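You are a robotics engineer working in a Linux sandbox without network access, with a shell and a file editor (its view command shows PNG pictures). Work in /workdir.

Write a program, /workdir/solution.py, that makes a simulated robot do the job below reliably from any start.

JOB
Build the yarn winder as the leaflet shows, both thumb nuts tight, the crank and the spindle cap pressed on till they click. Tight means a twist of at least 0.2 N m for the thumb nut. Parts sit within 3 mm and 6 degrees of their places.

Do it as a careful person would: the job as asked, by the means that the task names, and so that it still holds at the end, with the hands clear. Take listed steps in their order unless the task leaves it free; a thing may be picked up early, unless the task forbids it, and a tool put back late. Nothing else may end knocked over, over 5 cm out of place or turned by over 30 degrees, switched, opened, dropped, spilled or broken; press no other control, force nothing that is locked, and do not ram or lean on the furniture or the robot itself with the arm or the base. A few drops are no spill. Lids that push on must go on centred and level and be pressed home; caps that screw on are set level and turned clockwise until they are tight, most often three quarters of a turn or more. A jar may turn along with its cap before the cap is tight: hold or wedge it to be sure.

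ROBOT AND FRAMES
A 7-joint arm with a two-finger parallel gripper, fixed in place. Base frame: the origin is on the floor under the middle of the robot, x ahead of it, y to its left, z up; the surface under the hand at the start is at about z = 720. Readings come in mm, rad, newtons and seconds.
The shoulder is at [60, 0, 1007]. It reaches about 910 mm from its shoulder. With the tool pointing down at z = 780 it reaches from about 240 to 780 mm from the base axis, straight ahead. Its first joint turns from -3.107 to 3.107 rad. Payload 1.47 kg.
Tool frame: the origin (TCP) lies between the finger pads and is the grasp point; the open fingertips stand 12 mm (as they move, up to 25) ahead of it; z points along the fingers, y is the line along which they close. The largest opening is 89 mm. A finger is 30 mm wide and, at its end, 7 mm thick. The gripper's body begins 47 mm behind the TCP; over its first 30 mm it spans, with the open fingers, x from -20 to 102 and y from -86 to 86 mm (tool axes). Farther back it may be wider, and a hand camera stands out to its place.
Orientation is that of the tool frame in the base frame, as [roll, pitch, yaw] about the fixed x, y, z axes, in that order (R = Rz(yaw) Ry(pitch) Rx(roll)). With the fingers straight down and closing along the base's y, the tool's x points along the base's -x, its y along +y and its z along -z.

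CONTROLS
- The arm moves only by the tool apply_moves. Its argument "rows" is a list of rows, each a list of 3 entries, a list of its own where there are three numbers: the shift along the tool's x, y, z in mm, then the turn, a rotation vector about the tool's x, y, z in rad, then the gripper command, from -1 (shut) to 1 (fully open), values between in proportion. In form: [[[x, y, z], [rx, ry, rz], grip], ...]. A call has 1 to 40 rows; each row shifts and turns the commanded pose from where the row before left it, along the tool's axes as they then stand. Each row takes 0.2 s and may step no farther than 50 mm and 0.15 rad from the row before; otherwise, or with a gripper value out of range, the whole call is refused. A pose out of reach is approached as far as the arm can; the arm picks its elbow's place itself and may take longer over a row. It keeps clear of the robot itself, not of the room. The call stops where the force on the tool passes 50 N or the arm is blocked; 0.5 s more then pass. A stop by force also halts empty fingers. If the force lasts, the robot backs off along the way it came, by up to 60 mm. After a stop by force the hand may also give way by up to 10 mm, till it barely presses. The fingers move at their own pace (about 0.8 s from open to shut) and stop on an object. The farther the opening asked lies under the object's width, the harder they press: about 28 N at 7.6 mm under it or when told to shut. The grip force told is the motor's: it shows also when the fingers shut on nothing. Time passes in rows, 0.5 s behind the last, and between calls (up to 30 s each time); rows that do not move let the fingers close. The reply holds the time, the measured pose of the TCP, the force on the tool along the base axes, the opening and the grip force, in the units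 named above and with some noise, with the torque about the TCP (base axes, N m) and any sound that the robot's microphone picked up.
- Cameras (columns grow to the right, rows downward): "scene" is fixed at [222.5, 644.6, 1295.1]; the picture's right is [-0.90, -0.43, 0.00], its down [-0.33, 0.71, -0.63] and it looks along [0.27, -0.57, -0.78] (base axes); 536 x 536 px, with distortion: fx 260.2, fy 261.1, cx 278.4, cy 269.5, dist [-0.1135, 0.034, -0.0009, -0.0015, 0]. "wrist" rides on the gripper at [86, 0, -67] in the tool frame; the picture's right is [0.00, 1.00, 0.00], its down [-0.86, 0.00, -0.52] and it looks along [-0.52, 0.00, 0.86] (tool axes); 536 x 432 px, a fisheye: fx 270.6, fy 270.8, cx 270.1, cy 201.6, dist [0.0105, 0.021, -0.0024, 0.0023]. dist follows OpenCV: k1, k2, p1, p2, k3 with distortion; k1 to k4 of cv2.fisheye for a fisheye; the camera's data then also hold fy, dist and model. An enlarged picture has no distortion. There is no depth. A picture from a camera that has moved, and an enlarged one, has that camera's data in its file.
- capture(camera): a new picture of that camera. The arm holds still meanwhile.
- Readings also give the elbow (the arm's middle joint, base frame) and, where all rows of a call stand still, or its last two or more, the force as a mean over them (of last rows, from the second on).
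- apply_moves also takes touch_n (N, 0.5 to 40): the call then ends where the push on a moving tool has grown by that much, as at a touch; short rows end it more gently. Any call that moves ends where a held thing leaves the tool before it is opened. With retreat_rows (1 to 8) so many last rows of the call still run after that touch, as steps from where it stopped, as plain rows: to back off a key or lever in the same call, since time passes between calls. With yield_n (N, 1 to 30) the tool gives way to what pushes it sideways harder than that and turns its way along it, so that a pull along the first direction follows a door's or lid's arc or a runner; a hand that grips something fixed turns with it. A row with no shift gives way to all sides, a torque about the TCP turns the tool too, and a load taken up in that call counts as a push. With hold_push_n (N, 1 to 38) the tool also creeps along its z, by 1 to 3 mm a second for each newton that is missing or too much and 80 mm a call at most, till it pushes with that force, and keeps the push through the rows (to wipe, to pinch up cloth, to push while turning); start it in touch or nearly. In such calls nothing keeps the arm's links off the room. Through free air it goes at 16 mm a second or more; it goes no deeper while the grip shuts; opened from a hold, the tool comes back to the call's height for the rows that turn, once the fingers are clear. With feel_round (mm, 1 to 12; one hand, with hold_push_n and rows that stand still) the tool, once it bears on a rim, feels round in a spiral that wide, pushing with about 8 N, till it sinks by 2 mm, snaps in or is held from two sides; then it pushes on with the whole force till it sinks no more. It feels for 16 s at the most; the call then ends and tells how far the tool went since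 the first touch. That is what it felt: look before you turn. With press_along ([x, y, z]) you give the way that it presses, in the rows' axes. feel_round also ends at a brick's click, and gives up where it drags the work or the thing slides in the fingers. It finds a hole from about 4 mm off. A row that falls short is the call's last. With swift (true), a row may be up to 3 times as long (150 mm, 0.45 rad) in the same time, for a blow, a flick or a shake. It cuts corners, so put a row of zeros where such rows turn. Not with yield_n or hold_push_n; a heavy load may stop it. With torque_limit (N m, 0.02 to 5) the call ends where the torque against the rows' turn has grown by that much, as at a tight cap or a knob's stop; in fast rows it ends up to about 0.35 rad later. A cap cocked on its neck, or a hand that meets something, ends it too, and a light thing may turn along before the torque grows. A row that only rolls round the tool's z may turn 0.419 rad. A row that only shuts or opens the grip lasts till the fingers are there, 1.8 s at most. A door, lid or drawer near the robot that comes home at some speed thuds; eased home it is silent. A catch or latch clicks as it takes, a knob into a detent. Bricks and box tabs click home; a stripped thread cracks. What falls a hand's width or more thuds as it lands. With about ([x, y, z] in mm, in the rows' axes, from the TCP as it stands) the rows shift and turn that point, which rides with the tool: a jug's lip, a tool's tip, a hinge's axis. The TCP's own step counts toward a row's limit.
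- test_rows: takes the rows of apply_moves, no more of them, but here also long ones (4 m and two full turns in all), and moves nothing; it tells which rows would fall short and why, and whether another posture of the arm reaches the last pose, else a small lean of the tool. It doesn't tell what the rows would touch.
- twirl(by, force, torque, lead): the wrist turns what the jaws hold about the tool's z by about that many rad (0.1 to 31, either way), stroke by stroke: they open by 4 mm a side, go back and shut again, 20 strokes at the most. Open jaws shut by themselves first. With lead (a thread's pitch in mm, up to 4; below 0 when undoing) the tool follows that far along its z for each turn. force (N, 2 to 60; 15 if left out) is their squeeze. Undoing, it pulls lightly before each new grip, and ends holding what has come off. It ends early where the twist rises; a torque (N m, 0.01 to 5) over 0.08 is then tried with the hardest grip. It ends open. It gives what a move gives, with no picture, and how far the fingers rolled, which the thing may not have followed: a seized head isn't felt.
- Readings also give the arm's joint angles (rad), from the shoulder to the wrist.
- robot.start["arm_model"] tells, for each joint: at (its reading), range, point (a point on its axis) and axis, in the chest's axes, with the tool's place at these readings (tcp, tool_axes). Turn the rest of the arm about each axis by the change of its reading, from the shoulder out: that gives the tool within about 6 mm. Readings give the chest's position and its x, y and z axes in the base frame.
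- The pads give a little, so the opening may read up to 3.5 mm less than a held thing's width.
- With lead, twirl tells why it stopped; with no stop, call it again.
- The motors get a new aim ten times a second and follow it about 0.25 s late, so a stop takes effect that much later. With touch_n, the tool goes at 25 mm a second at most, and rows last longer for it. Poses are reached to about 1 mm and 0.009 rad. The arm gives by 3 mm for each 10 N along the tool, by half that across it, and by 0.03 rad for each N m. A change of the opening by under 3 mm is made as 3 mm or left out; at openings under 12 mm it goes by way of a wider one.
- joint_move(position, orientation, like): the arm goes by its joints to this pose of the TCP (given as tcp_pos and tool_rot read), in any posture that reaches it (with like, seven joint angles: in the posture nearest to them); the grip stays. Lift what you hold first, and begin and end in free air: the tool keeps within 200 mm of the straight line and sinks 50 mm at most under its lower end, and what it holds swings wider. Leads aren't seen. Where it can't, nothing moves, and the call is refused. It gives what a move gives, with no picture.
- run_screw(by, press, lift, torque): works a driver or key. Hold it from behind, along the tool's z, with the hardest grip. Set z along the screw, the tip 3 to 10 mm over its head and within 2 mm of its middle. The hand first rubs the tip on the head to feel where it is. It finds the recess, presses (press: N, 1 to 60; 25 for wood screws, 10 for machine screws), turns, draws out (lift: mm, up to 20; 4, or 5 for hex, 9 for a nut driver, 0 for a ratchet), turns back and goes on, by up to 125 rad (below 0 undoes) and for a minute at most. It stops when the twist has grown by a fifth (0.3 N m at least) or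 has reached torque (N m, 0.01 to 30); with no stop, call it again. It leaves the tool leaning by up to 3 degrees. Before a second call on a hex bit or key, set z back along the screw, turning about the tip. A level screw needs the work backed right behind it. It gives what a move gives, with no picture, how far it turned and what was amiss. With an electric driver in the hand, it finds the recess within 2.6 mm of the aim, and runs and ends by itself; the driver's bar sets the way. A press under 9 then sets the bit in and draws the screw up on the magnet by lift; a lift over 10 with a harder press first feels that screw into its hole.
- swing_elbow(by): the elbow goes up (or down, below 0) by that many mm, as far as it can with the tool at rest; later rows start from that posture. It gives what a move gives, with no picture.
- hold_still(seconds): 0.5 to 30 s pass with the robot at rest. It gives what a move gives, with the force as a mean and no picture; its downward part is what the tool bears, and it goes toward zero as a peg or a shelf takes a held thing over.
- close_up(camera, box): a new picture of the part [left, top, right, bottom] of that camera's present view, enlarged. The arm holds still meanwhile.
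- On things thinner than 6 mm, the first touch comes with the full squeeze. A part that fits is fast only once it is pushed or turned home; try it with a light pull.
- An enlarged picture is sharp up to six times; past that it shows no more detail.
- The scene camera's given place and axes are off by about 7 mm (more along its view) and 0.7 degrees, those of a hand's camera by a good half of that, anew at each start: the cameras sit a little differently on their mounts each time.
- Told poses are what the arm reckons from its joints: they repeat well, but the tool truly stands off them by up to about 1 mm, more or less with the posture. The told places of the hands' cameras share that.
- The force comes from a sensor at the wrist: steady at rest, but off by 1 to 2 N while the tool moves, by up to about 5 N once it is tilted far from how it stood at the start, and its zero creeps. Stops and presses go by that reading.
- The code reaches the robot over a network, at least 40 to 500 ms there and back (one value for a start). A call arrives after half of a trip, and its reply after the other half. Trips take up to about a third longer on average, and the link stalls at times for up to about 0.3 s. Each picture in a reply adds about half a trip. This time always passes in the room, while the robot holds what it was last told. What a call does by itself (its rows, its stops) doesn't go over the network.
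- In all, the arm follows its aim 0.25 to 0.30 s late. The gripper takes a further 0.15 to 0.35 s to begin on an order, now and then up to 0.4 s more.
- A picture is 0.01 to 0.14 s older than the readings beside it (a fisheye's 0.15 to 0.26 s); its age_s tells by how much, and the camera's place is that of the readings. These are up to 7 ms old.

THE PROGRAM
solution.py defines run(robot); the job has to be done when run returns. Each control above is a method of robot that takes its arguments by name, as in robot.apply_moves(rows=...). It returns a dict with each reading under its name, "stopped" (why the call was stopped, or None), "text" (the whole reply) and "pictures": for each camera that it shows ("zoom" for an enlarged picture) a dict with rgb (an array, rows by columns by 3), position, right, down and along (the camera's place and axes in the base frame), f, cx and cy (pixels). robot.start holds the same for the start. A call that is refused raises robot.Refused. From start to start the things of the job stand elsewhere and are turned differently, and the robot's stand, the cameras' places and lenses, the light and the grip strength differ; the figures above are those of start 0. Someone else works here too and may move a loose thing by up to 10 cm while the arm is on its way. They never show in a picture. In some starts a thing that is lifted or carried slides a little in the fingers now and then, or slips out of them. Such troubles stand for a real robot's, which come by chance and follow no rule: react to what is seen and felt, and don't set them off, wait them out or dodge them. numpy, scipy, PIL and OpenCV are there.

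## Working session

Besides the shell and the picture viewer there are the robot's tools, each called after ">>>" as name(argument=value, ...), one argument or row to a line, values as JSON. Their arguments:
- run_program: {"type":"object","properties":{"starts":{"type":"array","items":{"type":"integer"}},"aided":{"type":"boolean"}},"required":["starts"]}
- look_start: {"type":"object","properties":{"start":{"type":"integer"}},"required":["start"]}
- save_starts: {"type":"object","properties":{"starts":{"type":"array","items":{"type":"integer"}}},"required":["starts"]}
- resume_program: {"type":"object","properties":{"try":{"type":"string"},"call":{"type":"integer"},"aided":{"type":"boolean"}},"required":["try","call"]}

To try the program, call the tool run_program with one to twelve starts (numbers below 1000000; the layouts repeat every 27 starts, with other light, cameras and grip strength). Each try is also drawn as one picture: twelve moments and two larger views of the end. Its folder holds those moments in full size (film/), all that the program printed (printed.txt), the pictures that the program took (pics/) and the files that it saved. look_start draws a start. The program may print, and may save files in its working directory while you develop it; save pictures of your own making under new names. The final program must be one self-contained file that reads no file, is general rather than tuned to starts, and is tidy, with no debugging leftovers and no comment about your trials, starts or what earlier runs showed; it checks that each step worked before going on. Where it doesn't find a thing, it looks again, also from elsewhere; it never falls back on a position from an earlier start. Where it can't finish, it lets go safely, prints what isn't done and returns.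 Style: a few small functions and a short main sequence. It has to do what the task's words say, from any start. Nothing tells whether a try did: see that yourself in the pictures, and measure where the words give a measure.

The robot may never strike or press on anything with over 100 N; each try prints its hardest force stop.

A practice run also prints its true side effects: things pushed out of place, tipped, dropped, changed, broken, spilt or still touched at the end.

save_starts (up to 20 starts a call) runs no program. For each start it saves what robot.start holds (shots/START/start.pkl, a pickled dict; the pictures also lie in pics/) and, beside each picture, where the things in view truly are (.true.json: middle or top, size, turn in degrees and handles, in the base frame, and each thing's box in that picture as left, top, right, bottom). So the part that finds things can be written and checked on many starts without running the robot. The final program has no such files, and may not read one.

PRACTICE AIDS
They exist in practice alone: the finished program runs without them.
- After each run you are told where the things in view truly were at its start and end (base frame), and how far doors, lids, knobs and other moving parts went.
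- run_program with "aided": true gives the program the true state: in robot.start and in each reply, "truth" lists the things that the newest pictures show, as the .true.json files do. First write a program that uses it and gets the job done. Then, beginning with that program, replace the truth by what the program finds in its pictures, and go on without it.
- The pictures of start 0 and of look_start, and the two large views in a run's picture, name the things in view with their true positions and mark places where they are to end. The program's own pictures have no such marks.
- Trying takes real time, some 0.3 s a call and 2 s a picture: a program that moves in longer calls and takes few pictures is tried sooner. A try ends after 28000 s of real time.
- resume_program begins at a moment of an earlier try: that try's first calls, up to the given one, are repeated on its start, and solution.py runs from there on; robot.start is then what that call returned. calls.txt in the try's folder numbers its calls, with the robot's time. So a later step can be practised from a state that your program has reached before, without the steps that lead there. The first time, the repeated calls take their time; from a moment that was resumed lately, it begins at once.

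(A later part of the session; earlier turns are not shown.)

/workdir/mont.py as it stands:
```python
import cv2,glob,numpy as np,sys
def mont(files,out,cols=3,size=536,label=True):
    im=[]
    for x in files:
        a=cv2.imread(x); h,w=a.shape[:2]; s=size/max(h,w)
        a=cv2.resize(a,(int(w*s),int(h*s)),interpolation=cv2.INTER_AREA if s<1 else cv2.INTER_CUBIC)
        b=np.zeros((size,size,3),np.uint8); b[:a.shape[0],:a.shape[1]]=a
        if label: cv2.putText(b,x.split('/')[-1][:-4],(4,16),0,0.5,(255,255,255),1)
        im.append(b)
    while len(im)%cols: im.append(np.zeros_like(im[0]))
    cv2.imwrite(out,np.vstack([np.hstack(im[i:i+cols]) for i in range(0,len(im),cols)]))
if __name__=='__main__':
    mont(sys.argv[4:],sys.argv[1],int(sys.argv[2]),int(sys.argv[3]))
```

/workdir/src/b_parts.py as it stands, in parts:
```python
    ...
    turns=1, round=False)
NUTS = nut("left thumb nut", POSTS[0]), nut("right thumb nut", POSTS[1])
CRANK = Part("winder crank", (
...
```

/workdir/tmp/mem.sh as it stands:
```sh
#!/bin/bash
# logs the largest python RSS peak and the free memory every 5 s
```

```bash
cd /workdir; for r in runs/038_*; do echo == $r; grep -E "OFFSET|^GAP|ENDGAP|RESULT|TROUBLE|feel_round|passe|50 N" $r/log.txt | sed -E "s/.*feel_round.* F (\[[^]]*\]).*went since the first touch': (\[[^]]*\]).*/feel \1 \2/; s/ thumb nut//" | cut -c1-170 | tr '\n' ' ' | sed 's/OFFSET/\nOFFSET/g' | cut -c1-520; echo; done
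```

```text
== runs/038_start1008

OFFSET 1.0 GAP left [-0.06 -0.33  6.98] feel [-1.5, -2.3, 7.1] [-2.6, -0.7, -5.6] ENDGAP [-0.08 -0.39  1.7 ] RESULT left 6.5 GAP left [ 0.3   0.52 -0.69] 
OFFSET 1.0 GAP right [1.51 0.77 4.82] feel [-3.8, -0.2, 9.2] [0.1, 0.0, -1.1] ENDGAP [1.91 1.54 3.62] RESULT right 5.6   #137 _follow2<approach apply 6  t224 (624.6 242.2 810.4 h30.1 l-0.6) F [-2.7, -2.8, 8.6] T [-0.01, -0.1, 0.0] w 0.0 stopped in row 1: the force on the tool passed its l TROUBLE it slipped from the fingers   #138 _follow2<make_safe apply 1  t226 (624.4 242.4 811.0 h30.1 l-0.6) F [-0.5, -0.1, 4.5] T [0.05, -0.04, -0.01] w 7.6  {'stops so far': '1, the hardest at 50 N'}    #139 _follow2<approach app
OFFSET 1.5   #172 _follow2<settle apply 2  t274 (469.7 400.9 803.8 h45.0 l-0.4) F [0.0, 0.3, -0.5] T [-0.05, 0.01, 0.0] w 26.0  {'stops so far': '1, the hardest at 50 N'}    #173 _follow2<lower apply 11 {'touch_n': 7} t276 (470.2 400.2 798.3 h44.9 l-0.4) F [0.3, -0.4, 0.4] T [-0.03, -0.02, -0.01] w 26.0 stopped in row 9: the force on the to GAP left [ 0.08 -1.4   6.31] feel [1.0, -2.1, 9.4] [-0.1, -0.2, -1.8] ENDGAP [0.18 0.37 4.31]   #175 _follow2<let_go apply 1  t295 (470.2 400.4 796.3 h44.9 l-0.0) F [0.1, 0.1, 0

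== runs/038_start1012

OFFSET 1.0 GAP left [0.18 0.11 7.49] feel [1.6, 2.1, 8.7] [-1.4, 0.4, -4.6] ENDGAP [0.99 0.56 2.89] RESULT left 5.5 GAP left [ 0.94  0.16 -1.47] 
OFFSET 1.0 GAP right [-0.33 -0.11  6.97] feel [-0.2, -0.8, 8.2] [-2.5, -0.6, -5.2] ENDGAP [0.49 0.68 1.78] RESULT right 6.1 GAP right [ 0.2   0.71 -0.41] 
OFFSET 1.5 GAP left [ 0.07 -1.45  5.44] feel [1.2, -0.6, 10.0] [0.0, -0.1, -0.8] ENDGAP [0.46 0.31 4.74] RESULT left 5.4 GAP left [ 0.31  0.57 -2.04] 
OFFSET 1.5 GAP right [1.   0.12 4.97] feel [5.8, -2.0, 7.4] [-0.1, -0.2, -0.9] ENDGAP [-0.16  0.27  3.17] RESULT right 5.7 GAP right [-0.86  0.45  1.55] 
OFFSET 0.0 GAP left [0.22 0.14 5.69] feel [-0.1, 0.4, 10.0] [0.0, 0.0, -0.9] ENDGAP [0.2  0.14 4.59] RESULT left 5.6 GAP left [ 0.19 -0.   -0.75] 
OFFSET 1.5 GAP right [0.01 0.74 5.61] feel [-1.6, 1.1, 9.6] [-0.1, 0.0, -1.0] ENDGAP [-0.48 -0.67  4.51] RESULT right 5.6 GAP right [-0.46 -0.   -1.18] 
OFFSET 0.0 GAP left [-0.2   0.36  5.42] feel [-2.8, 4.1, 8.2] [-0.2, -0.1, -1.3] ENDGAP [-0.09  0.4   3.93] RESULT left 5.4 GAP left [ 0.63  0.52 -1.22] 
OFFSET 0.0 GAP right [-0.06 -0.21  6.33] feel [4.0, 3.0, 7.0] [0.0, 0.0, -1.1] ENDGAP [-0.31  0.14  3.54] RESULT right 5.3   #528 _follow2<approach apply 1  t924 (660.4 208.5 800.1 h15.2 l-0.3) F [1.6, 2.1, -1.8] T [-0.23, 0.03, -0.01] w 25.2 stopped in row 1: the force on the tool passed its   #529 _follow2<approach apply 13  t927 (332.0 443.0 767.3 h59.8 l-0.1) F [0.0, 1.8, -0.5] T [-0.26, 0.01, 0.02] w 24.7  {'stops so far': '1, the hardest at 50 N'} ('q',    #532 _follow2<approach apply 1  t930 (331.8 442.5 771
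OFFSET 1.5   #571 _follow2<settle apply 2  t987 (506.5 363.2 805.6 h44.9 l0.1) F [-0.2, 1.7, -0.3] T [-0.27, -0.01, 0.0] w 24.7  {'stops so far': '1, the hardest at 50 N'}    #572 _follow2<lower apply 11 {'touch_n': 7} t990 (506.2 364.3 799.0 h45.0 l0.3) F [-1.0, 4.6, 0.9] T [-0.3, -0.07, 0.01] w 24.7 stopped in row 9: the force on the tool  GAP left [0.42 1.5  5.45] feel [-0.4, 2.7, 0.8] [0.4, 0.5, -1.2] ENDGAP [0.33 0.21 4.25]   #574 _follow2<let_go apply 1  t1005 (506.6 364.8 797.9 h44.1 l-0.2) F [0.0, 1.4, 0.4]
OFFSET 0.0   #637 _follow2<settle apply 2  t1096 (660.6 207.8 805.9 h15.1 l0.4) F [-0.1, 1.8, 0.4] T [-0.3, 0.0, 0.0] w 25.2  {'stops so far': '2, the hardest at 50 N'}    #638 _follow2<settle apply 1  t1097 (661.1 209.1 805.4 h15.1 l-0.2) F [0.0, 1.7, 0.2] T [-0.27, 0.03, 0.01] w 25.2  {'stops so far': '2, the hardest at 50 N'}    #639 _follow2<settle apply 1  t1098 (661.6 208.2 806.8 h15.1 l0.3) F [0.4, 1.7, 0.2] T [-0.26, 0.07, 0.01] w 25.2  {'stops so far': '2, the hardest at 50 N'}    #640 _follow2<lower apply

== runs/038_start205
TROUBLE it slipped from the fingers 
OFFSET 1.0 GAP right [0.37 0.15 8.33] feel [1.8, 4.3, 5.2] [-1.6, 0.6, -4.6] ENDGAP [-0.15  0.08  3.94] RESULT right 5.6 TROUBLE it slipped from the fingers GAP left [ 1.96  2.51 -0.24] TROUBLE it slipped from the fingers 
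OFFSET 1.0 GAP left [-0.1   0.36  7.96] feel [-0.1, 0.2, -0.2] [-1.0, -1.8, -3.4] ENDGAP [ 0.52 -0.34  4.48] RESULT left 6.0   #222 _follow2<approach apply 6  t419 (433.5 434.4 806.8 h45.0 l-0.8) F [-2.1, -1.3, 1.2] T [-0.03, 0.04, 0.01] w 25.2 stopped in row 1: the force on the tool passed its   #225 _follow2<approach apply 1  t422 (433.0 434.8 832.9 h45.0 l-0.6) F [-0.4, 0.1, 0.1] T [-0.03, -0.05, 0.0] w 0.0 stopped in row 1: the held thing left the tool; the  TROUBLE it slipped from the fingers   #226 _follow2<m
OFFSET 1.5   #259 _follow2<settle apply 2  t475 (590.7 281.8 809.5 h29.9 l0.9) F [-0.4, -0.1, 0.0] T [0.02, -0.04, 0.0] w 25.2  {'stops so far': '1, the hardest at 50 N'}    #260 _follow2<lower apply 10 {'touch_n': 7} t478 (590.8 281.5 803.2 h29.9 l0.9) F [-0.8, 0.1, 0.5] T [-0.05, -0.03, 0.0] w 25.2 stopped in row 10: the force on the tool GAP right [ 0.48 -0.03  5.18] feel [-1.4, -3.7, 10.1] [-0.3, 0.2, -0.9] ENDGAP [-0.66  1.16  4.29]   #262 _follow2<let_go apply 1  t497 (591.2 282.2 802.3 h29.2 l1.1) F [-0.7, 0
OFFSET 1.5   #366 _follow2<settle apply 2  t700 (579.8 297.7 797.7 h-60.3 l69.2) F [-0.6, 0.7, -1.1] T [-0.11, -0.07, 0.01] w 25.5  {'stops so far': '1, the hardest at 50 N'}    #367 _follow2<lower apply 11 {'touch_n': 7} t702 (579.9 297.6 793.1 h-60.4 l69.3) F [-0.8, 0.7, 0.0] T [-0.17, -0.06, -0.02] w 25.5 stopped in row 10: the force on the  GAP right [ 0.2  -0.08  7.25] feel [-1.9, 2.4, 5.8] [1.0, -1.9, -4.0] ENDGAP [ 1.05 -0.31  3.33]   #369 _follow2<let_go apply 1  t721 (581.0 296.1 788.9 h-59.4 l70.2) F [-0.

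== runs/038_start5

OFFSET 1.0 GAP left [-1.15 -0.24  6.19] feel [0.3, 1.4, 9.3] [-0.1, -0.1, -1.3] ENDGAP [-0.16  0.11  4.79] RESULT left 6.5 TROUBLE it slipped from the fingers 
OFFSET 1.0 GAP right [-0.02  0.82  9.07] feel [0.6, 2.4, 7.1] [-0.9, -1.6, -3.6] ENDGAP [0.05 0.18 5.18] RESULT right 5.7   #130 _follow2<approach apply 1  t219 (447.8 349.0 800.4 h45.1 l-0.3) F [-0.1, 0.6, 0.3] T [-0.08, -0.03, 0.0] w 24.9 stopped in row 1: the force on the tool passed its    #131 _follow2<approach apply 13  t223 (98.3 504.3 764.9 h89.8 l-0.1) F [-0.1, 0.0, 0.6] T [0.0, -0.03, 0.0] w 25.3  {'stops so far': '1, the hardest at 50 N'} ('q', [1.   #134 _follow2<approach apply 1  t225 (98.2 504.2 768.2
OFFSET 1.5   #202 _follow2<settle apply 2  t336 (447.9 351.3 803.8 h44.7 l-0.1) F [-0.1, 0.0, 0.7] T [0.01, -0.02, 0.01] w 24.9  {'stops so far': '2, the hardest at 50 N'}    #203 _follow2<lower apply 11 {'touch_n': 7} t338 (448.2 351.4 801.0 h44.7 l-0.1) F [-0.6, 0.2, 1.4] T [-0.05, -0.06, 0.01] w 24.9 stopped in row 8: the force on the too GAP right [0.08 0.06 9.09] feel [0.3, 2.6, 9.1] [-0.1, -2.0, -3.4] ENDGAP [-0.02  0.02  5.69]   #205 _follow2<let_go apply 1  t357 (448.3 349.6 797.5 h46.0 l0.8) F [-0.8, 0.4, 
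OFFSET 1.5   #296 _follow2<settle apply 2  t498 (447.4 351.3 803.0 h45.2 l-0.2) F [-0.4, 0.2, 0.7] T [-0.03, -0.07, 0.0] w 24.9  {'stops so far': '4, the hardest at 50 N'}    #297 _follow2<lower apply 11 {'touch_n': 7} t500 (447.6 351.4 800.4 h45.2 l-0.2) F [-0.9, 0.3, 1.6] T [-0.06, -0.11, 0.0] w 24.9 stopped in row 7: the force on the tool GAP right [0.12 0.62 9.18] feel [-0.2, -0.6, 8.5] [1.3, -1.3, -3.5] ENDGAP [0.26 0.61 5.78]   #299 _follow2<let_go apply 1  t520 (449.0 350.3 796.9 h46.1 l0.1) F [-0.6, 0.3, 0.
OFFSET 0.0   #388 _follow2<settle apply 2  t661 (449.8 350.6 803.2 h45.4 l-0.4) F [-0.4, 0.4, 1.0] T [-0.06, -0.06, 0.01] w 24.9  {'stops so far': '5, the hardest at 50 N'}    #389 _follow2<settle apply 1  t662 (448.1 350.1 804.2 h45.0 l0.3) F [-0.6, 0.4, 1.3] T [-0.06, -0.09, 0.01] w 24.9  {'stops so far': '5, the hardest at 50 N'}    #390 _follow2<settle apply 1  t663 (449.4 349.7 803.3 h44.9 l-0.4) F [-0.5, 0.7, 0.9] T [-0.11, -0.07, 0.01] w 24.9  {'stops so far': '5, the hardest at 50 N'}    #391 _follow2<lower
OFFSET 1.5   #485 _follow2<settle apply 2  t824 (447.7 350.3 802.7 h45.2 l-0.3) F [-0.6, 0.3, 0.1] T [-0.04, -0.07, 0.0] w 24.9  {'stops so far': '6, the hardest at 50 N'}    #486 _follow2<lower apply 10 {'touch_n': 7} t826 (448.9 350.3 798.4 h45.2 l0.0) F [2.1, 0.6, 1.1] T [-0.05, -0.07, 0.02] w 24.9 stopped in row 7: the force on the tool  GAP right [0.72 1.29 7.15] feel [1.4, -1.9, 8.9] [0.0, 0.0, -0.9] ENDGAP [ 0.09 -0.06  6.05]   #488 _follow2<let_go apply 1  t846 (449.0 350.1 797.2 h44.0 l0.1) F [-0.1, 0.1, 0
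```

```bash
cd /workdir && n=$(grep -n "#259 " runs/038_start205/log.txt | cut -d: -f1); sed -n "$((n-16)),+36p" runs/038_start205/log.txt | sed "s/_follow2<//; s/{'stops so.*//; s/(.q.,.*//; s/'press_along': \[[^]]*\], //" | cut -c1-250
```

```text
  #241 approach apply 13  t457 (592.8 281.4 866.6 h29.8 l-0.8) F [-0.1, 0.1, 0.2] T [-0.03, -0.01, 0.0] w 40.8  
  fit45 still_there right thumb nut [ 0.18 -0.19  1.68  0.   -0.   -0.  ] sup 0.80 [591.56 281.08 772.73]
  #244 approach apply 3  t460 (591.8 280.8 832.2 h29.7 l-0.8) F [-0.5, 0.1, -0.2] T [-0.01, -0.05, -0.01] w 40.8  
  #245 hover apply 1  t460 (592.0 281.0 832.7 h29.7 l-0.7) F [-0.5, 0.3, 0.0] T [-0.03, -0.05, -0.01] w 40.8  
  #246 reach_down apply 10 {'touch_n': 6} t463 (590.8 281.9 791.1 h29.8 l-0.8) F [-0.3, 0.0, 0.1] T [0.0, -0.03, -0.01] w 40.8  
  fit46 still_there right thumb nut [-0.11  0.3  -5.3   0.   -0.   -0.  ] sup 0.83 [591.46 281.38 772.73]
  #249 take apply 1  t466 (592.0 280.6 791.4 h29.9 l-0.7) F [1.6, -1.3, 0.2] T [-0.09, -0.08, 0.01] w 24.8  
  #250 approach apply 1  t467 (588.4 279.0 803.4 h29.8 l-1.5) F [-0.7, -1.6, -6.4] T [-0.03, -0.19, 0.04] w 25.2  
  #251 approach apply 2  t468 (594.1 283.9 837.4 h29.9 l0.9) F [-0.5, 0.2, -0.6] T [-0.03, -0.08, -0.01] w 25.2  
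  fit47 measure_held right thumb nut [-0.04 -0.09  0.09  0.05 -5.27 -0.   -0.61] sup 0.70 [594.78 284.97 806.06]
HELD right thumb nut [  0.14  -0.42  12.8   -0.03 -12.11  -0.  ]
  #254 approach apply 2  t471 (590.5 280.4 826.2 h29.9 l0.9) F [-0.3, 0.1, -0.5] T [-0.01, -0.05, 0.0] w 25.2  
  #255 hover apply 1  t472 (590.4 280.2 826.0 h29.9 l0.9) F [-0.3, 0.5, -0.6] T [-0.08, -0.04, 0.0] w 25.2  
  #256 reach_down apply 2 {'touch_n': 6} t473 (590.6 280.5 818.6 h29.9 l0.9) F [-0.3, 0.2, -0.6] T [-0.02, -0.02, -0.01] w 25.2  
  fit48 put_on base [-0.02 -0.09 -0.04] sup 0.81 [513.69 358.99 720.51]
OFFSET 1.5
  #259 settle apply 2  t475 (590.7 281.8 809.5 h29.9 l0.9) F [-0.4, -0.1, 0.0] T [0.02, -0.04, 0.0] w 25.2  
  #260 lower apply 10 {'touch_n': 7} t478 (590.8 281.5 803.2 h29.9 l0.9) F [-0.8, 0.1, 0.5] T [-0.05, -0.03, 0.0] w 25.2 stopped in row 10: the force on the tool changed by as much as was asked; the commanded pose now lies on the row's line, as far a
GAP right thumb nut [ 0.48 -0.03  5.18]
  #261 slide_on apply 10 {'hold_push_n': 8, 'feel_round': 2} t495 (590.7 281.9 802.3 h29.1 l1.2) F [-1.4, -3.7, 10.1] T [-0.18, -0.08, -0.01] w 25.2  {'the tool went since the first touch': [-0.3, 0.2, -0.9], 'stops so far': '1, the hardest at 50 N'}
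ENDGAP [-0.66  1.16  4.29]
  #262 let_go apply 1  t497 (591.2 282.2 802.3 h29.2 l1.1) F [-0.7, 0.2, 0.1] T [-0.03, -0.1, -0.01] w 40.1  
  #263 approach apply 1  t498 (588.6 284.5 823.4 h30.2 l0.7) F [-0.7, 0.0, 0.0] T [0.01, -0.07, -0.02] w 40.1  
  #264 approach apply 2  t499 (590.6 282.3 830.3 h29.2 l1.1) F [-0.6, 0.3, -0.2] T [-0.05, -0.08, 0.0] w 40.1  
  #265 approach apply 6  t501 (599.3 287.6 950.9 h28.1 l14.0) F [-0.6, 0.2, 0.1] T [-0.03, -0.07, -0.01] w 40.1  
  #268 approach apply 14  t506 (616.6 235.0 942.5 h-62.4 l0.1) F [-0.7, 0.3, 0.0] T [-0.05, -0.09, -0.02] w 40.1  
  fit49 best_fit right thumb nut [ 0.06 -0.23  0.35  0.   -0.    0.  ] sup 0.08 [590.3  279.29 771.58]
  fit50 best_fit right thumb nut [ 0.24 -0.42 -0.53 -0.44 -0.27 -0.  ] sup 0.06 [590.56 279.04 770.82]
  #271 open_wide apply 1  t510 (616.5 235.1 942.8 h-62.3 l0.1) F [-0.5, 0.2, 0.0] T [-0.03, -0.06, 0.0] w 40.1  
  #272 open_wide apply 1  t511 (616.4 235.1 942.7 h-62.3 l0.1) F [-0.5, 0.4, 0.0] T [-0.07, -0.07, -0.01] w 88.7  
  #275 approach apply 3  t516 (597.3 272.0 945.7 h-62.1 l14.0) F [-0.3, 0.4, -0.2] T [-0.05, -0.03, 0.0] w 88.7  
  #278 approach apply 14  t521 (637.0 306.4 937.6 h27.8 l-0.1) F [-0.6, 0.5, -0.1] T [-0.07, -0.07, -0.01] w 88.7  
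  fit51 best_fit right thumb nut [ 0.   -0.    6.14 -0.   -0.    0.  ] sup 0.66 [602.69 313.26 756.01]
  fit52 best_fit right thumb nut [-0.01 -0.   -0.   -0.    0.    0.  ] sup 0.76 [602.87 312.8  756.93]
IDENT right thumb nut [591.41 281.22 766.54] [602.87 312.8  756.93] tilt 179 0.81
AT right thumb nut inf skew 0.1 [95.74 30.42 36.38] tilt 179
RESULT right thumb nut inf
```

```bash
cd /workdir && cp -r src tmp/src_v11 && (nohup bash tmp/mem.sh 600 >tmp/mem.err 2>&1 &) ; sleep 6; cat tmp/mem.log; grep -c "development hooks" solution.py; md5sum solution.py
```

```text
01:25:37 30 3615 4
01:25:42 30 3612 4
0
68b0876e9e68f4f27e2ab393eb877082  solution.py
```

>>> run_program(
  starts=[1017,1018,1019,1020,1021,1022,1023,1024,1025,1026,2001,2011],
)

```text
start 1017: the program ran to its end; ended at 1661 s after 791 calls; force stops 0; side effects: none; picture: runs/039_start1017/film.png
truly, at the start (base frame, mm): red gear middle [232.0, 455.0, 747.0], turned 62.0 degrees; blue gear middle [414.0, 591.0, 735.0], turned -44.0 degrees; spindle gear middle [598.0, -42.0, 796.0], turned 62.0 degrees; gear bridge middle [424.0, 204.0, 734.0], turned -53.0 degrees; cone platter middle [656.0, 146.0, 729.0], turned -31.0 degrees; winding cone middle [740.0, 228.0, 761.0], turned -16.0 degrees; tall yarn guide middle [591.0, 64.0, 794.0], turned 50.0 degrees; short yarn guide middle [552.0, 18.0, 772.0], turned 50.0 degrees; thumb nut middle [566.0, 450.0, 727.0], turned 162.0 degrees; thumb nut middle [531.0, 205.0, 727.0], turned -20.0 degrees; winder crank middle [692.0, 52.0, 730.0], turned -148.0 degrees; spindle cap middle [376.0, 344.0, 729.0], turned 154.0 degrees; guide block middle [572.0, 41.0, 732.0], turned -40.0 degrees; bridge rest middle [424.0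, 204.0, 725.0], turned -53.0 degrees
truly, at the end (base frame, mm): red gear middle [478.0, 393.0, 772.0], turned 83.0 degrees; blue gear middle [524.0, 345.0, 760.0], turned -68.0 degrees; spindle gear middle [554.0, 315.0, 821.0], turned 77.0 degrees; gear bridge middle [513.0, 357.0, 762.0], turned -45.0 degrees; cone platter middle [555.0, 315.0, 797.0], turned 14.0 degrees; winding cone middle [697.0, -17.0, 738.0], turned -130.0 degrees; tall yarn guide middle [591.0, 64.0, 794.0], turned 50.0 degrees; short yarn guide middle [552.0, 18.0, 772.0], turned 50.0 degrees; thumb nut middle [435.0, 435.0, 773.0], turned -71.0 degrees; thumb nut middle [590.0, 279.0, 773.0], turned 32.0 degrees; winder crank middle [461.0, 377.0, 808.0], turned -47.0 degrees; spindle cap middle [376.0, 344.0, 729.0], turned 154.0 degrees; guide block middle [572.0, 41.0, 732.0], turned -40.0 degrees; bridge rest middle [425.0, 204.0, 725.0], turned -53.0 degrees
red gear: it has moved
left thumb nut: tight at 0.32 N m
right thumb nut: tight at 0.30 N m
winding cone: it slipped from the fingers
winding cone: there is no way to grasp it
winding cone: there is no way to grasp it
winding cone: there is no way to grasp it
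winding cone: there is no way to grasp it
Stopped: the winding cone could not be fitted. Not done: winding cone, spindle cap, tall yarn guide, short yarn guide.

start 1018: the program ran to its end; ended at 1567 s after 863 calls; force stops 0; side effects: none; picture: runs/039_start1018/film.png
truly, at the start (base frame, mm): red gear middle [206.0, 524.0, 747.0], turned -15.0 degrees; blue gear middle [394.0, 633.0, 735.0], turned -132.0 degrees; spindle gear middle [491.0, 134.0, 796.0], turned -147.0 degrees; gear bridge middle [375.0, 312.0, 734.0], turned -44.0 degrees; cone platter middle [537.0, 214.0, 729.0], turned -45.0 degrees; winding cone middle [608.0, 52.0, 761.0], turned 33.0 degrees; tall yarn guide middle [691.0, 215.0, 794.0], turned 28.0 degrees; short yarn guide middle [639.0, 186.0, 772.0], turned 28.0 degrees; thumb nut middle [346.0, 247.0, 727.0], turned 87.0 degrees; thumb nut middle [344.0, 590.0, 727.0], turned 63.0 degrees; winder crank middle [332.0, 496.0, 730.0], turned 175.0 degrees; spindle cap middle [768.0, 133.0, 729.0], turned -153.0 degrees; bridge rest middle [375.0, 312.0, 725.0], turned -44.0 degrees; green braiding bobbin middle [167.0, 617.0, 738.0], turned -45.0 degrees; blue braiding bobbin middle [106.0, 573.0, 738.0], turned -45.0 degrees; red braiding bobbin middle [212.0, 679.0, 738.0], turned -45.0 degrees
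truly, at the end (base frame, mm): red gear middle [477.0, 463.0, 772.0], turned -46.0 degrees; blue gear middle [524.0, 416.0, 760.0], turned -90.0 degrees; gear bridge middle [512.0, 428.0, 762.0], turned -45.0 degrees; cone platter middle [554.0, 386.0, 797.0], turned 118.0 degrees; winding cone middle [555.0, 386.0, 847.0], turned 60.0 degrees; tall yarn guide middle [646.0, 338.0, 792.0], turned 134.0 degrees; short yarn guide middle [603.0, 295.0, 770.0], turned 135.0 degrees; thumb nut middle [435.0, 506.0, 773.0], turned 77.0 degrees; thumb nut middle [590.0, 350.0, 773.0], turned 86.0 degrees; winder crank middle [461.0, 447.0, 808.0], turned -46.0 degrees; spindle cap middle [554.0, 386.0, 898.0], turned 177.0 degrees; leaflet middle [680.0, 634.0, 853.0], turned -50.0 degrees; bridge rest middle [375.0, 312.0, 725.0], turned -44.0 degrees
blue gear: it has moved
left thumb nut: tight at 0.30 N m
right thumb nut: tight at 0.30 N m
The yarn winder is built.

start 1019: the program ran to its end; ended at 2206 s after 1001 calls; force stops 0; side effects: none; picture: runs/039_start1019/film.png
truly, at the start (base frame, mm): red gear middle [233.0, 418.0, 747.0], turned 49.0 degrees; blue gear middle [407.0, 528.0, 735.0], turned 58.0 degrees; spindle gear middle [813.0, 116.0, 796.0], turned 127.0 degrees; gear bridge middle [415.0, 167.0, 734.0], turned -43.0 degrees; cone platter middle [580.0, 113.0, 729.0], turned -45.0 degrees; winding cone middle [714.0, 99.0, 761.0], turned -176.0 degrees; tall yarn guide middle [650.0, 6.0, 794.0], turned 18.0 degrees; short yarn guide middle [593.0, -13.0, 772.0], turned 18.0 degrees; thumb nut middle [675.0, 337.0, 727.0], turned -150.0 degrees; thumb nut middle [751.0, 218.0, 727.0], turned -122.0 degrees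; winder crank middle [538.0, 190.0, 730.0], turned 0.0 degrees; spindle cap middle [791.0, 40.0, 729.0], turned -9.0 degrees; blue braiding bobbin middle [141.0, 467.0, 738.0], turned -45.0 degrees; green braiding bobbin middle [203.0, 511.0, 738.0], turned -45.0 degrees; bridge rest middle [415.0, 167.0, 725.0], turned -43.0 degrees; red braiding bobbin middle [88.0, 520.0, 738.0], turned -45.0 degrees
truly, at the end (base frame, mm): red gear middle [513.0, 357.0, 772.0], turned 19.0 degrees; blue gear middle [560.0, 310.0, 760.0], turned 45.0 degrees; gear bridge middle [548.0, 322.0, 762.0], turned -45.0 degrees; cone platter middle [589.0, 280.0, 797.0], turned 106.0 degrees; winding cone middle [589.0, 280.0, 847.0], turned -164.0 degrees; tall yarn guide middle [681.0, 231.0, 792.0], turned 135.0 degrees; short yarn guide middle [639.0, 189.0, 770.0], turned 135.0 degrees; thumb nut middle [470.0, 400.0, 773.0], turned -10.0 degrees; thumb nut middle [626.0, 244.0, 773.0], turned -57.0 degrees; winder crank middle [496.0, 341.0, 808.0], turned -45.0 degrees; spindle cap middle [590.0, 280.0, 898.0], turned 7.0 degrees; leaflet middle [749.0, 457.0, 853.0], turned -43.0 degrees; bridge rest middle [415.0, 167.0, 725.0], turned -43.0 degrees
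left thumb nut: tight at 0.29 N m
right thumb nut: tight at 0.36 N m
The yarn winder is built.

start 1020: the program ran to its end; ended at 1519 s after 812 calls; force stops 0; side effects: none; picture: runs/039_start1020/film.png
truly, at the start (base frame, mm): red gear middle [170.0, 426.0, 747.0], turned -39.0 degrees; blue gear middle [525.0, 518.0, 735.0], turned 56.0 degrees; spindle gear middle [762.0, 255.0, 796.0], turned -78.0 degrees; gear bridge middle [364.0, 223.0, 734.0], turned -45.0 degrees; cone platter middle [559.0, 116.0, 729.0], turned -51.0 degrees; winding cone middle [669.0, 342.0, 761.0], turned -166.0 degrees; tall yarn guide middle [722.0, 106.0, 794.0], turned 19.0 degrees; short yarn guide middle [665.0, 87.0, 772.0], turned 19.0 degrees; thumb nut middle [337.0, 166.0, 727.0], turned 16.0 degrees; thumb nut middle [616.0, 395.0, 727.0], turned 8.0 degrees; winder crank middle [460.0, 242.0, 730.0], turned 161.0 degrees; spindle cap middle [385.0, 288.0, 729.0], turned -164.0 degrees; bridge rest middle [364.0, 223.0, 725.0], turned -45.0 degrees; guide block middle [694.0, 97.0, 732.0], turned -71.0 degrees
truly, at the end (base frame, mm): red gear middle [477.0, 393.0, 772.0], turned -71.0 degrees; blue gear middle [524.0, 346.0, 760.0], turned -22.0 degrees; gear bridge middle [513.0, 358.0, 762.0], turned -45.0 degrees; cone platter middle [554.0, 315.0, 797.0], turned -169.0 degrees; winding cone middle [555.0, 316.0, 847.0], turned -166.0 degrees; tall yarn guide middle [645.0, 267.0, 792.0], turned -44.0 degrees; short yarn guide middle [603.0, 224.0, 770.0], turned 136.0 degrees; thumb nut middle [590.0, 280.0, 773.0], turned 66.0 degrees; thumb nut middle [435.0, 435.0, 773.0], turned -63.0 degrees; winder crank middle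 [461.0, 376.0, 808.0], turned -45.0 degrees; spindle cap middle [554.0, 315.0, 898.0], turned -149.0 degrees; leaflet middle [728.0, 540.0, 853.0], turned -43.0 degrees; bridge rest middle [364.0, 223.0, 725.0], turned -45.0 degrees
left thumb nut: tight at 0.31 N m
right thumb nut: tight at 0.29 N m
winder crank: it slipped from the fingers
The yarn winder is built.

start 1021: the program ran to its end; ended at 1612 s after 847 calls; force stops 0; side effects: none; picture: runs/039_start1021/film.png
truly, at the start (base frame, mm): red gear middle [179.0, 470.0, 747.0], turned 131.0 degrees; blue gear middle [442.0, 636.0, 735.0], turned 59.0 degrees; spindle gear middle [800.0, 362.0, 796.0], turned -146.0 degrees; gear bridge middle [314.0, 328.0, 734.0], turned -49.0 degrees; cone platter middle [520.0, 284.0, 729.0], turned -139.0 degrees; winding cone middle [548.0, 543.0, 761.0], turned -125.0 degrees; tall yarn guide middle [565.0, 197.0, 794.0], turned 72.0 degrees; short yarn guide middle [546.0, 140.0, 772.0], turned 72.0 degrees; thumb nut middle [348.0, 582.0, 727.0], turned -132.0 degrees; thumb nut middle [230.0, 618.0, 727.0], turned -123.0 degrees; winder crank middle [650.0, 285.0, 730.0], turned 150.0 degrees; spindle cap middle [668.0, 188.0, 729.0], turned 86.0 degrees; bridge rest middle [314.0, 328.0, 725.0], turned -49.0 degrees; guide block middle [556.0, 168.0, 732.0], turned -18.0 degrees
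truly, at the end (base frame, mm): red gear middle [442.0, 499.0, 772.0], turned 96.0 degrees; blue gear middle [489.0, 452.0, 760.0], turned 49.0 degrees; gear bridge middle [477.0, 464.0, 762.0], turned -45.0 degrees; cone platter middle [519.0, 422.0, 797.0], turned 143.0 degrees; winding cone middle [519.0, 421.0, 847.0], turned -124.0 degrees; tall yarn guide middle [610.0, 373.0, 792.0], turned 135.0 degrees; short yarn guide middle [567.0, 331.0, 770.0], turned 135.0 degrees; thumb nut middle [399.0, 541.0, 773.0], turned 140.0 degrees; thumb nut middle [555.0, 386.0, 773.0], turned -112.0 degrees; winder crank middle [425.0, 482.0, 808.0], turned -45.0 degrees; spindle cap middle [519.0, 421.0, 898.0], turned 117.0 degrees; leaflet middle [680.0, 632.0, 853.0], turned -50.0 degrees; bridge rest middle [314.0, 328.0, 725.0], turned -49.0 degrees
left thumb nut: tight at 0.33 N m
right thumb nut: tight at 0.33 N m
winder crank: it slipped from the fingers
The yarn winder is built.

start 1022: the program ran to its end; ended at 1187 s after 916 calls; force stops 0; side effects: none; picture: runs/039_start1022/film.png
truly, at the start (base frame, mm): red gear middle [414.0, 660.0, 747.0], turned -166.0 degrees; blue gear middle [234.0, 416.0, 735.0], turned -44.0 degrees; spindle gear middle [704.0, 379.0, 796.0], turned -9.0 degrees; gear bridge middle [401.0, 225.0, 734.0], turned -52.0 degrees; cone platter middle [523.0, 263.0, 729.0], turned -55.0 degrees; winding cone middle [712.0, 142.0, 761.0], turned -131.0 degrees; tall yarn guide middle [617.0, 161.0, 794.0], turned 25.0 degrees; short yarn guide middle [563.0, 136.0, 772.0], turned 25.0 degrees; thumb nut middle [607.0, 484.0, 727.0], turned 138.0 degrees; thumb nut middle [353.0, 443.0, 727.0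], turned 69.0 degrees; winder crank middle [430.0, 330.0, 730.0], turned 18.0 degrees; spindle cap middle [647.0, 248.0, 729.0], turned 145.0 degrees; guide block middle [590.0, 148.0, 732.0], turned -65.0 degrees; bridge rest middle [401.0, 225.0, 725.0], turned -52.0 degrees
truly, at the end (base frame, mm): red gear middle [477.0, 464.0, 772.0], turned 174.0 degrees; blue gear middle [524.0, 416.0, 760.0], turned -68.0 degrees; spindle gear middle [554.0, 386.0, 821.0], turned 15.0 degrees; gear bridge middle [263.0, 457.0, 724.0], turned -45.0 degrees; cone platter middle [523.0, 263.0, 729.0], turned -55.0 degrees; winding cone middle [712.0, 142.0, 761.0], turned -131.0 degrees; tall yarn guide middle [617.0, 161.0, 794.0], turned 25.0 degrees; short yarn guide middle [563.0, 136.0, 772.0], turned 25.0 degrees; thumb nut middle [607.0, 484.0, 727.0], turned 138.0 degrees; thumb nut middle [362.0, 445.0, 727.0], turned 79.0 degrees; winder crank middle [430.0, 330.0, 730.0], turned 18.0 degrees; spindle cap middle [647.0, 248.0, 729.0], turned 145.0 degrees; green braiding bobbin middle [167.0, 617.0, 738.0], turned -45.0 degrees; blue braiding bobbin middle [106.0, 573.0, 738.0], turned -45.0 degrees; red braiding bobbin middle [212.0, 679.0, 738.0], turned -45.0 degrees; bridge rest middle [401.0, 225.0, 725.0], turned -52.0 degrees
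gear bridge: the hand met something
gear bridge: the hand met something
Stopped: the gear bridge could not be fitted. Not done: gear bridge, left thumb nut, right thumb nut, winder crank, cone platter, winding cone, spindle cap, tall yarn guide, short yarn guide.

start 1023: the program ran to its end; ended at 1699 s after 850 calls; force stops 0; side effects: none; picture: runs/039_start1023/film.png
truly, at the start (base frame, mm): red gear middle [269.0, 463.0, 747.0], turned -53.0 degrees; blue gear middle [359.0, 518.0, 735.0], turned -49.0 degrees; spindle gear middle [663.0, 58.0, 796.0], turned -45.0 degrees; gear bridge middle [415.0, 196.0, 734.0], turned -45.0 degrees; cone platter middle [725.0, 164.0, 729.0], turned -111.0 degrees; winding cone middle [607.0, 466.0, 761.0], turned 30.0 degrees; tall yarn guide middle [610.0, 193.0, 794.0], turned 46.0 degrees; short yarn guide middle [569.0, 150.0, 772.0], turned 46.0 degrees; thumb nut middle [512.0, 216.0, 727.0], turned -47.0 degrees; thumb nut middle [421.0, 600.0, 727.0], turned 15.0 degrees; winder crank middle [488.0, 287.0, 730.0], turned 26.0 degrees; spindle cap middle [445.0, 323.0, 729.0], turned -74.0 degrees; bridge rest middle [415.0, 196.0, 725.0], turned -45.0 degrees; guide block middle [590.0, 171.0, 732.0], turned -44.0 degrees
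truly, at the end (base frame, mm): red gear middle [513.0, 428.0, 772.0], turned -45.0 degrees; blue gear middle [559.0, 381.0, 760.0], turned -67.0 degrees; gear bridge middle [548.0, 393.0, 762.0], turned -45.0 degrees; cone platter middle [589.0, 351.0, 797.0], turned -77.0 degrees; winding cone middle [590.0, 351.0, 847.0], turned 15.0 degrees; tall yarn guide middle [681.0, 302.0, 792.0], turned 136.0 degrees; short yarn guide middle [638.0, 260.0, 770.0], turned 135.0 degrees; thumb nut middle [626.0, 315.0, 773.0], turned 5.0 degrees; thumb nut middle [470.0, 470.0, 773.0], turned -29.0 degrees; winder crank middle [496.0, 412.0, 808.0], turned -46.0 degrees; spindle cap middle [590.0, 351.0, 898.0], turned -74.0 degrees; leaflet middle [750.0, 576.0, 853.0], turned -44.0 degrees; bridge rest middle [415.0, 196.0, 725.0], turned -45.0 degrees
left thumb nut: tight at 0.29 N m
right thumb nut: tight at 0.31 N m
The yarn winder is built.

start 1024: the program ran to its end; ended at 1667 s after 920 calls; force stops 0; side effects: none; picture: runs/039_start1024/film.png
truly, at the start (base frame, mm): red gear middle [233.0, 500.0, 747.0], turned 45.0 degrees; blue gear middle [408.0, 566.0, 735.0], turned -106.0 degrees; spindle gear middle [731.0, 261.0, 796.0], turned -40.0 degrees; gear bridge middle [351.0, 242.0, 734.0], turned -48.0 degrees; cone platter middle [672.0, 79.0, 729.0], turned 26.0 degrees; winding cone middle [654.0, 331.0, 761.0], turned -132.0 degrees; tall yarn guide middle [620.0, 166.0, 794.0], turned 50.0 degrees; short yarn guide middle [581.0, 120.0, 772.0], turned 50.0 degrees; thumb nut middle [467.0, 134.0, 727.0], turned 122.0 degrees; thumb nut middle [364.0, 349.0, 727.0], turned 49.0 degrees; winder crank middle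 [461.0, 268.0, 730.0], turned 22.0 degrees; spindle cap middle [341.0, 166.0, 729.0], turned 13.0 degrees; bridge rest middle [351.0, 242.0, 725.0], turned -48.0 degrees; guide block middle [601.0, 143.0, 732.0], turned -40.0 degrees
truly, at the end (base frame, mm): red gear middle [442.0, 428.0, 772.0], turned 19.0 degrees; blue gear middle [489.0, 381.0, 760.0], turned -135.0 degrees; gear bridge middle [477.0, 393.0, 762.0], turned -45.0 degrees; cone platter middle [519.0, 351.0, 797.0], turned 102.0 degrees; winding cone middle [520.0, 351.0, 847.0], turned -117.0 degrees; tall yarn guide middle [610.0, 302.0, 792.0], turned 136.0 degrees; short yarn guide middle [568.0, 260.0, 770.0], turned 135.0 degrees; thumb nut middle [399.0, 470.0, 773.0], turned 141.0 degrees; thumb nut middle [555.0, 315.0, 773.0], turned 82.0 degrees; winder crank middle [425.0, 412.0, 808.0], turned -46.0 degrees; spindle cap middle [519.0, 351.0, 898.0], turned 14.0 degrees; leaflet middle [648.0, 591.0, 853.0], turned -56.0 degrees; bridge rest middle [352.0, 243.0, 725.0], turned -48.0 degrees; guide block middle [600.0, 143.0, 732.0], turned -39.0 degrees
left thumb nut: tight at 0.29 N m
right thumb nut: tight at 0.36 N m
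The yarn winder is built.

start 1025: the program ran to its end; ended at 1952 s after 891 calls; force stops 0; side effects: none; picture: runs/039_start1025/film.png
truly, at the start (base frame, mm): red gear middle [313.0, 587.0, 747.0], turned -79.0 degrees; blue gear middle [426.0, 636.0, 735.0], turned -116.0 degrees; spindle gear middle [860.0, 326.0, 796.0], turned -109.0 degrees; gear bridge middle [403.0, 342.0, 734.0], turned -42.0 degrees; cone platter middle [555.0, 216.0, 729.0], turned -37.0 degrees; winding cone middle [649.0, 54.0, 761.0], turned 172.0 degrees; tall yarn guide middle [673.0, 205.0, 794.0], turned 51.0 degrees; short yarn guide middle [634.0, 159.0, 772.0], turned 51.0 degrees; thumb nut middle [528.0, 310.0, 727.0], turned -154.0 degrees; thumb nut middle [316.0, 343.0, 727.0], turned 124.0 degrees; winder crank middle [453.0, 429.0, 730.0], turned 176.0 degrees; spindle cap middle [396.0, 483.0, 729.0], turned -13.0 degrees; guide block middle [653.0, 182.0, 732.0], turned -39.0 degrees; bridge rest middle [403.0, 342.0, 725.0], turned -42.0 degrees
truly, at the end (base frame, mm): red gear middle [513.0, 499.0, 773.0], turned -20.0 degrees; blue gear middle [560.0, 452.0, 760.0], turned -134.0 degrees; gear bridge middle [548.0, 464.0, 762.0], turned -45.0 degrees; cone platter middle [589.0, 422.0, 797.0], turned 128.0 degrees; winding cone middle [590.0, 422.0, 847.0], turned 52.0 degrees; tall yarn guide middle [681.0, 373.0, 792.0], turned 133.0 degrees; short yarn guide middle [639.0, 330.0, 770.0], turned 134.0 degrees; thumb nut middle [626.0, 386.0, 773.0], turned -106.0 degrees; thumb nut middle [470.0, 541.0, 773.0], turned 99.0 degrees; winder crank middle [496.0, 483.0, 808.0], turned -46.0 degrees; spindle cap middle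 [590.0, 421.0, 898.0], turned -29.0 degrees; bridge rest middle [403.0, 343.0, 725.0], turned -42.0 degrees; leaflet middle [771.0, 615.0, 853.0], turned -48.0 degrees; yellow braiding bobbin middle [309.0, 759.0, 738.0], turned -45.0 degrees; red braiding bobbin middle [247.0, 714.0, 738.0], turned -45.0 degrees; green braiding bobbin middle [203.0, 653.0, 738.0], turned -45.0 degrees
left thumb nut: tight at 0.32 N m
right thumb nut: tight at 0.36 N m
winder crank: it slipped from the fingers
The yarn winder is built.

start 1026: the program ran to its end; ended at 1691 s after 805 calls; force stops 0; side effects: none; picture: runs/039_start1026/film.png
truly, at the start (base frame, mm): red gear middle [400.0, 322.0, 747.0], turned -25.0 degrees; blue gear middle [290.0, 551.0, 735.0], turned -170.0 degrees; spindle gear middle [664.0, 314.0, 796.0], turned 104.0 degrees; gear bridge middle [222.0, 347.0, 734.0], turned -51.0 degrees; cone platter middle [467.0, 171.0, 729.0], turned -134.0 degrees; winding cone middle [585.0, 429.0, 761.0], turned -2.0 degrees; tall yarn guide middle [614.0, 106.0, 794.0], turned 13.0 degrees; short yarn guide middle [556.0, 92.0, 772.0], turned 13.0 degrees; thumb nut middle [253.0, 495.0, 727.0], turned 48.0 degrees; thumb nut middle [503.0, 490.0, 727.0], turned 111.0 degrees; winder crank middle [364.0, 592.0, 730.0], turned -57.0 degrees; spindle cap middle [691.0, 183.0, 729.0], turned -101.0 degrees; guide block middle [585.0, 99.0, 732.0], turned -77.0 degrees; bridge rest middle [222.0, 347.0, 725.0], turned -51.0 degrees
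truly, at the end (base frame, mm): red gear middle [406.0, 463.0, 772.0], turned -6.0 degrees; blue gear middle [453.0, 416.0, 760.0], turned -180.0 degrees; gear bridge middle [442.0, 428.0, 762.0], turned -45.0 degrees; cone platter middle [484.0, 386.0, 797.0], turned -104.0 degrees; winding cone middle [484.0, 386.0, 847.0], turned -2.0 degrees; tall yarn guide middle [575.0, 338.0, 792.0], turned -46.0 degrees; short yarn guide middle [532.0, 295.0, 770.0], turned -44.0 degrees; thumb nut middle [520.0, 350.0, 773.0], turned 51.0 degrees; thumb nut middle [364.0, 506.0, 773.0], turned 100.0 degrees; winder crank middle [390.0, 447.0, 808.0], turned -45.0 degrees; spindle cap middle [484.0, 386.0, 898.0], turned -70.0 degrees; leaflet middle [603.0, 660.0, 853.0], turned -49.0 degrees; bridge rest middle [221.0, 347.0, 725.0], turned -51.0 degrees
red gear: it slipped from the fingers
left thumb nut: tight at 0.37 N m
right thumb nut: tight at 0.31 N m
The yarn winder is built.

start 2001: the program ran to its end; ended at 1750 s after 878 calls; force stops 0; side effects: none; picture: runs/039_start2001/film.png
truly, at the start (base frame, mm): red gear middle [271.0, 495.0, 747.0], turned -121.0 degrees; blue gear middle [358.0, 583.0, 735.0], turned 163.0 degrees; spindle gear middle [571.0, 209.0, 796.0], turned 9.0 degrees; gear bridge middle [377.0, 307.0, 734.0], turned -46.0 degrees; cone platter middle [629.0, 20.0, 729.0], turned -132.0 degrees; winding cone middle [772.0, 218.0, 761.0], turned 130.0 degrees; tall yarn guide middle [597.0, 135.0, 794.0], turned 47.0 degrees; short yarn guide middle [556.0, 91.0, 772.0], turned 47.0 degrees; thumb nut middle [507.0, 180.0, 727.0], turned -65.0 degrees; thumb nut middle [362.0, 199.0, 727.0], turned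 -155.0 degrees; winder crank middle [412.0, 392.0, 730.0], turned -80.0 degrees; spindle cap middle [673.0, 238.0, 729.0], turned 159.0 degrees; bridge rest middle [377.0, 307.0, 725.0], turned -46.0 degrees; blue braiding bobbin middle [106.0, 573.0, 738.0], turned -45.0 degrees; green braiding bobbin middle [167.0, 617.0, 738.0], turned -45.0 degrees; red braiding bobbin middle [53.0, 626.0, 738.0], turned -45.0 degrees
truly, at the end (base frame, mm): red gear middle [477.0, 464.0, 772.0], turned -147.0 degrees; blue gear middle [524.0, 416.0, 760.0], turned 157.0 degrees; gear bridge middle [512.0, 429.0, 762.0], turned -45.0 degrees; cone platter middle [554.0, 386.0, 797.0], turned -119.0 degrees; winding cone middle [554.0, 386.0, 847.0], turned 157.0 degrees; tall yarn guide middle [646.0, 338.0, 792.0], turned 135.0 degrees; short yarn guide middle [603.0, 295.0, 770.0], turned 135.0 degrees; thumb nut middle [435.0, 506.0, 773.0], turned -52.0 degrees; thumb nut middle [590.0, 350.0, 773.0], turned -104.0 degrees; winder crank middle [461.0, 447.0, 808.0], turned -46.0 degrees; spindle cap middle [554.0, 386.0, 898.0], turned -173.0 degrees; leaflet middle [690.0, 657.0, 853.0], turned -44.0 degrees; bridge rest middle [377.0, 308.0, 725.0], turned -46.0 degrees
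left thumb nut: tight at 0.29 N m
right thumb nut: tight at 0.32 N m
The yarn winder is built.

start 2011: the program ran to its end; ended at 1966 s after 958 calls; force stops 0; side effects: none; picture: runs/039_start2011/film.png
truly, at the start (base frame, mm): red gear middle [365.0, 326.0, 747.0], turned 44.0 degrees; blue gear middle [494.0, 429.0, 735.0], turned 87.0 degrees; spindle gear middle [854.0, 140.0, 796.0], turned -129.0 degrees; gear bridge middle [446.0, 110.0, 734.0], turned -49.0 degrees; cone platter middle [632.0, 53.0, 729.0], turned -51.0 degrees; winding cone middle [801.0, 224.0, 761.0], turned -176.0 degrees; tall yarn guide middle [670.0, -46.0, 794.0], turned 45.0 degrees; short yarn guide middle [627.0, -89.0, 772.0], turned 45.0 degrees; thumb nut middle [618.0, 447.0, 727.0], turned 45.0 degrees; thumb nut middle [641.0, 367.0, 727.0], turned 110.0 degrees; winder crank middle [479.0, 255.0, 730.0], turned 110.0 degrees; spindle cap middle [805.0, 63.0, 729.0], turned 4.0 degrees; bridge rest middle [446.0, 110.0, 725.0], turned -49.0 degrees; guide block middle [649.0, -67.0, 732.0], turned -45.0 degrees
truly, at the end (base frame, mm): red gear middle [548.0, 322.0, 772.0], turned 85.0 degrees; blue gear middle [595.0, 275.0, 760.0], turned 0.0 degrees; gear bridge middle [584.0, 287.0, 762.0], turned -45.0 degrees; cone platter middle [625.0, 245.0, 797.0], turned 101.0 degrees; winding cone middle [625.0, 244.0, 847.0], turned -163.0 degrees; tall yarn guide middle [716.0, 196.0, 792.0], turned 136.0 degrees; short yarn guide middle [674.0, 154.0, 770.0], turned 134.0 degrees; thumb nut middle [661.0, 209.0, 773.0], turned 74.0 degrees; thumb nut middle [505.0, 364.0, 773.0], turned 121.0 degrees; winder crank middle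 [532.0, 305.0, 808.0], turned -43.0 degrees; spindle cap middle [625.0, 245.0, 898.0], turned 35.0 degrees; leaflet middle [800.0, 460.0, 853.0], turned -44.0 degrees; bridge rest middle [446.0, 110.0, 725.0], turned -49.0 degrees
left thumb nut: tight at 0.32 N m
right thumb nut: it has moved
right thumb nut: tight at 0.37 N m
tall yarn guide: it slipped from the fingers
The yarn winder is built.
```

```bash
cd /workdir; sort -k2 -n tmp/mem.log | tail -1; sort -k3 -n tmp/mem.log | head -1; pkill -f "bash tmp/mem.sh"; a=$(ls runs/039_start1017/pics/*zoom.png | sort -V | tail -1); b=$(ls runs/039_start1017/pics/*wrist.png | sort -V | tail -1); c=$(ls runs/039_start1022/pics/*wrist.png | sort -V | tail -1); python3 mont.py tmp/a.png 3 480 $a $b $c runs/039_start1022/pics/0{10,15,20}_wrist.png
```

```text
01:50:55 241 3394 4
01:27:19 239 1390 4
```

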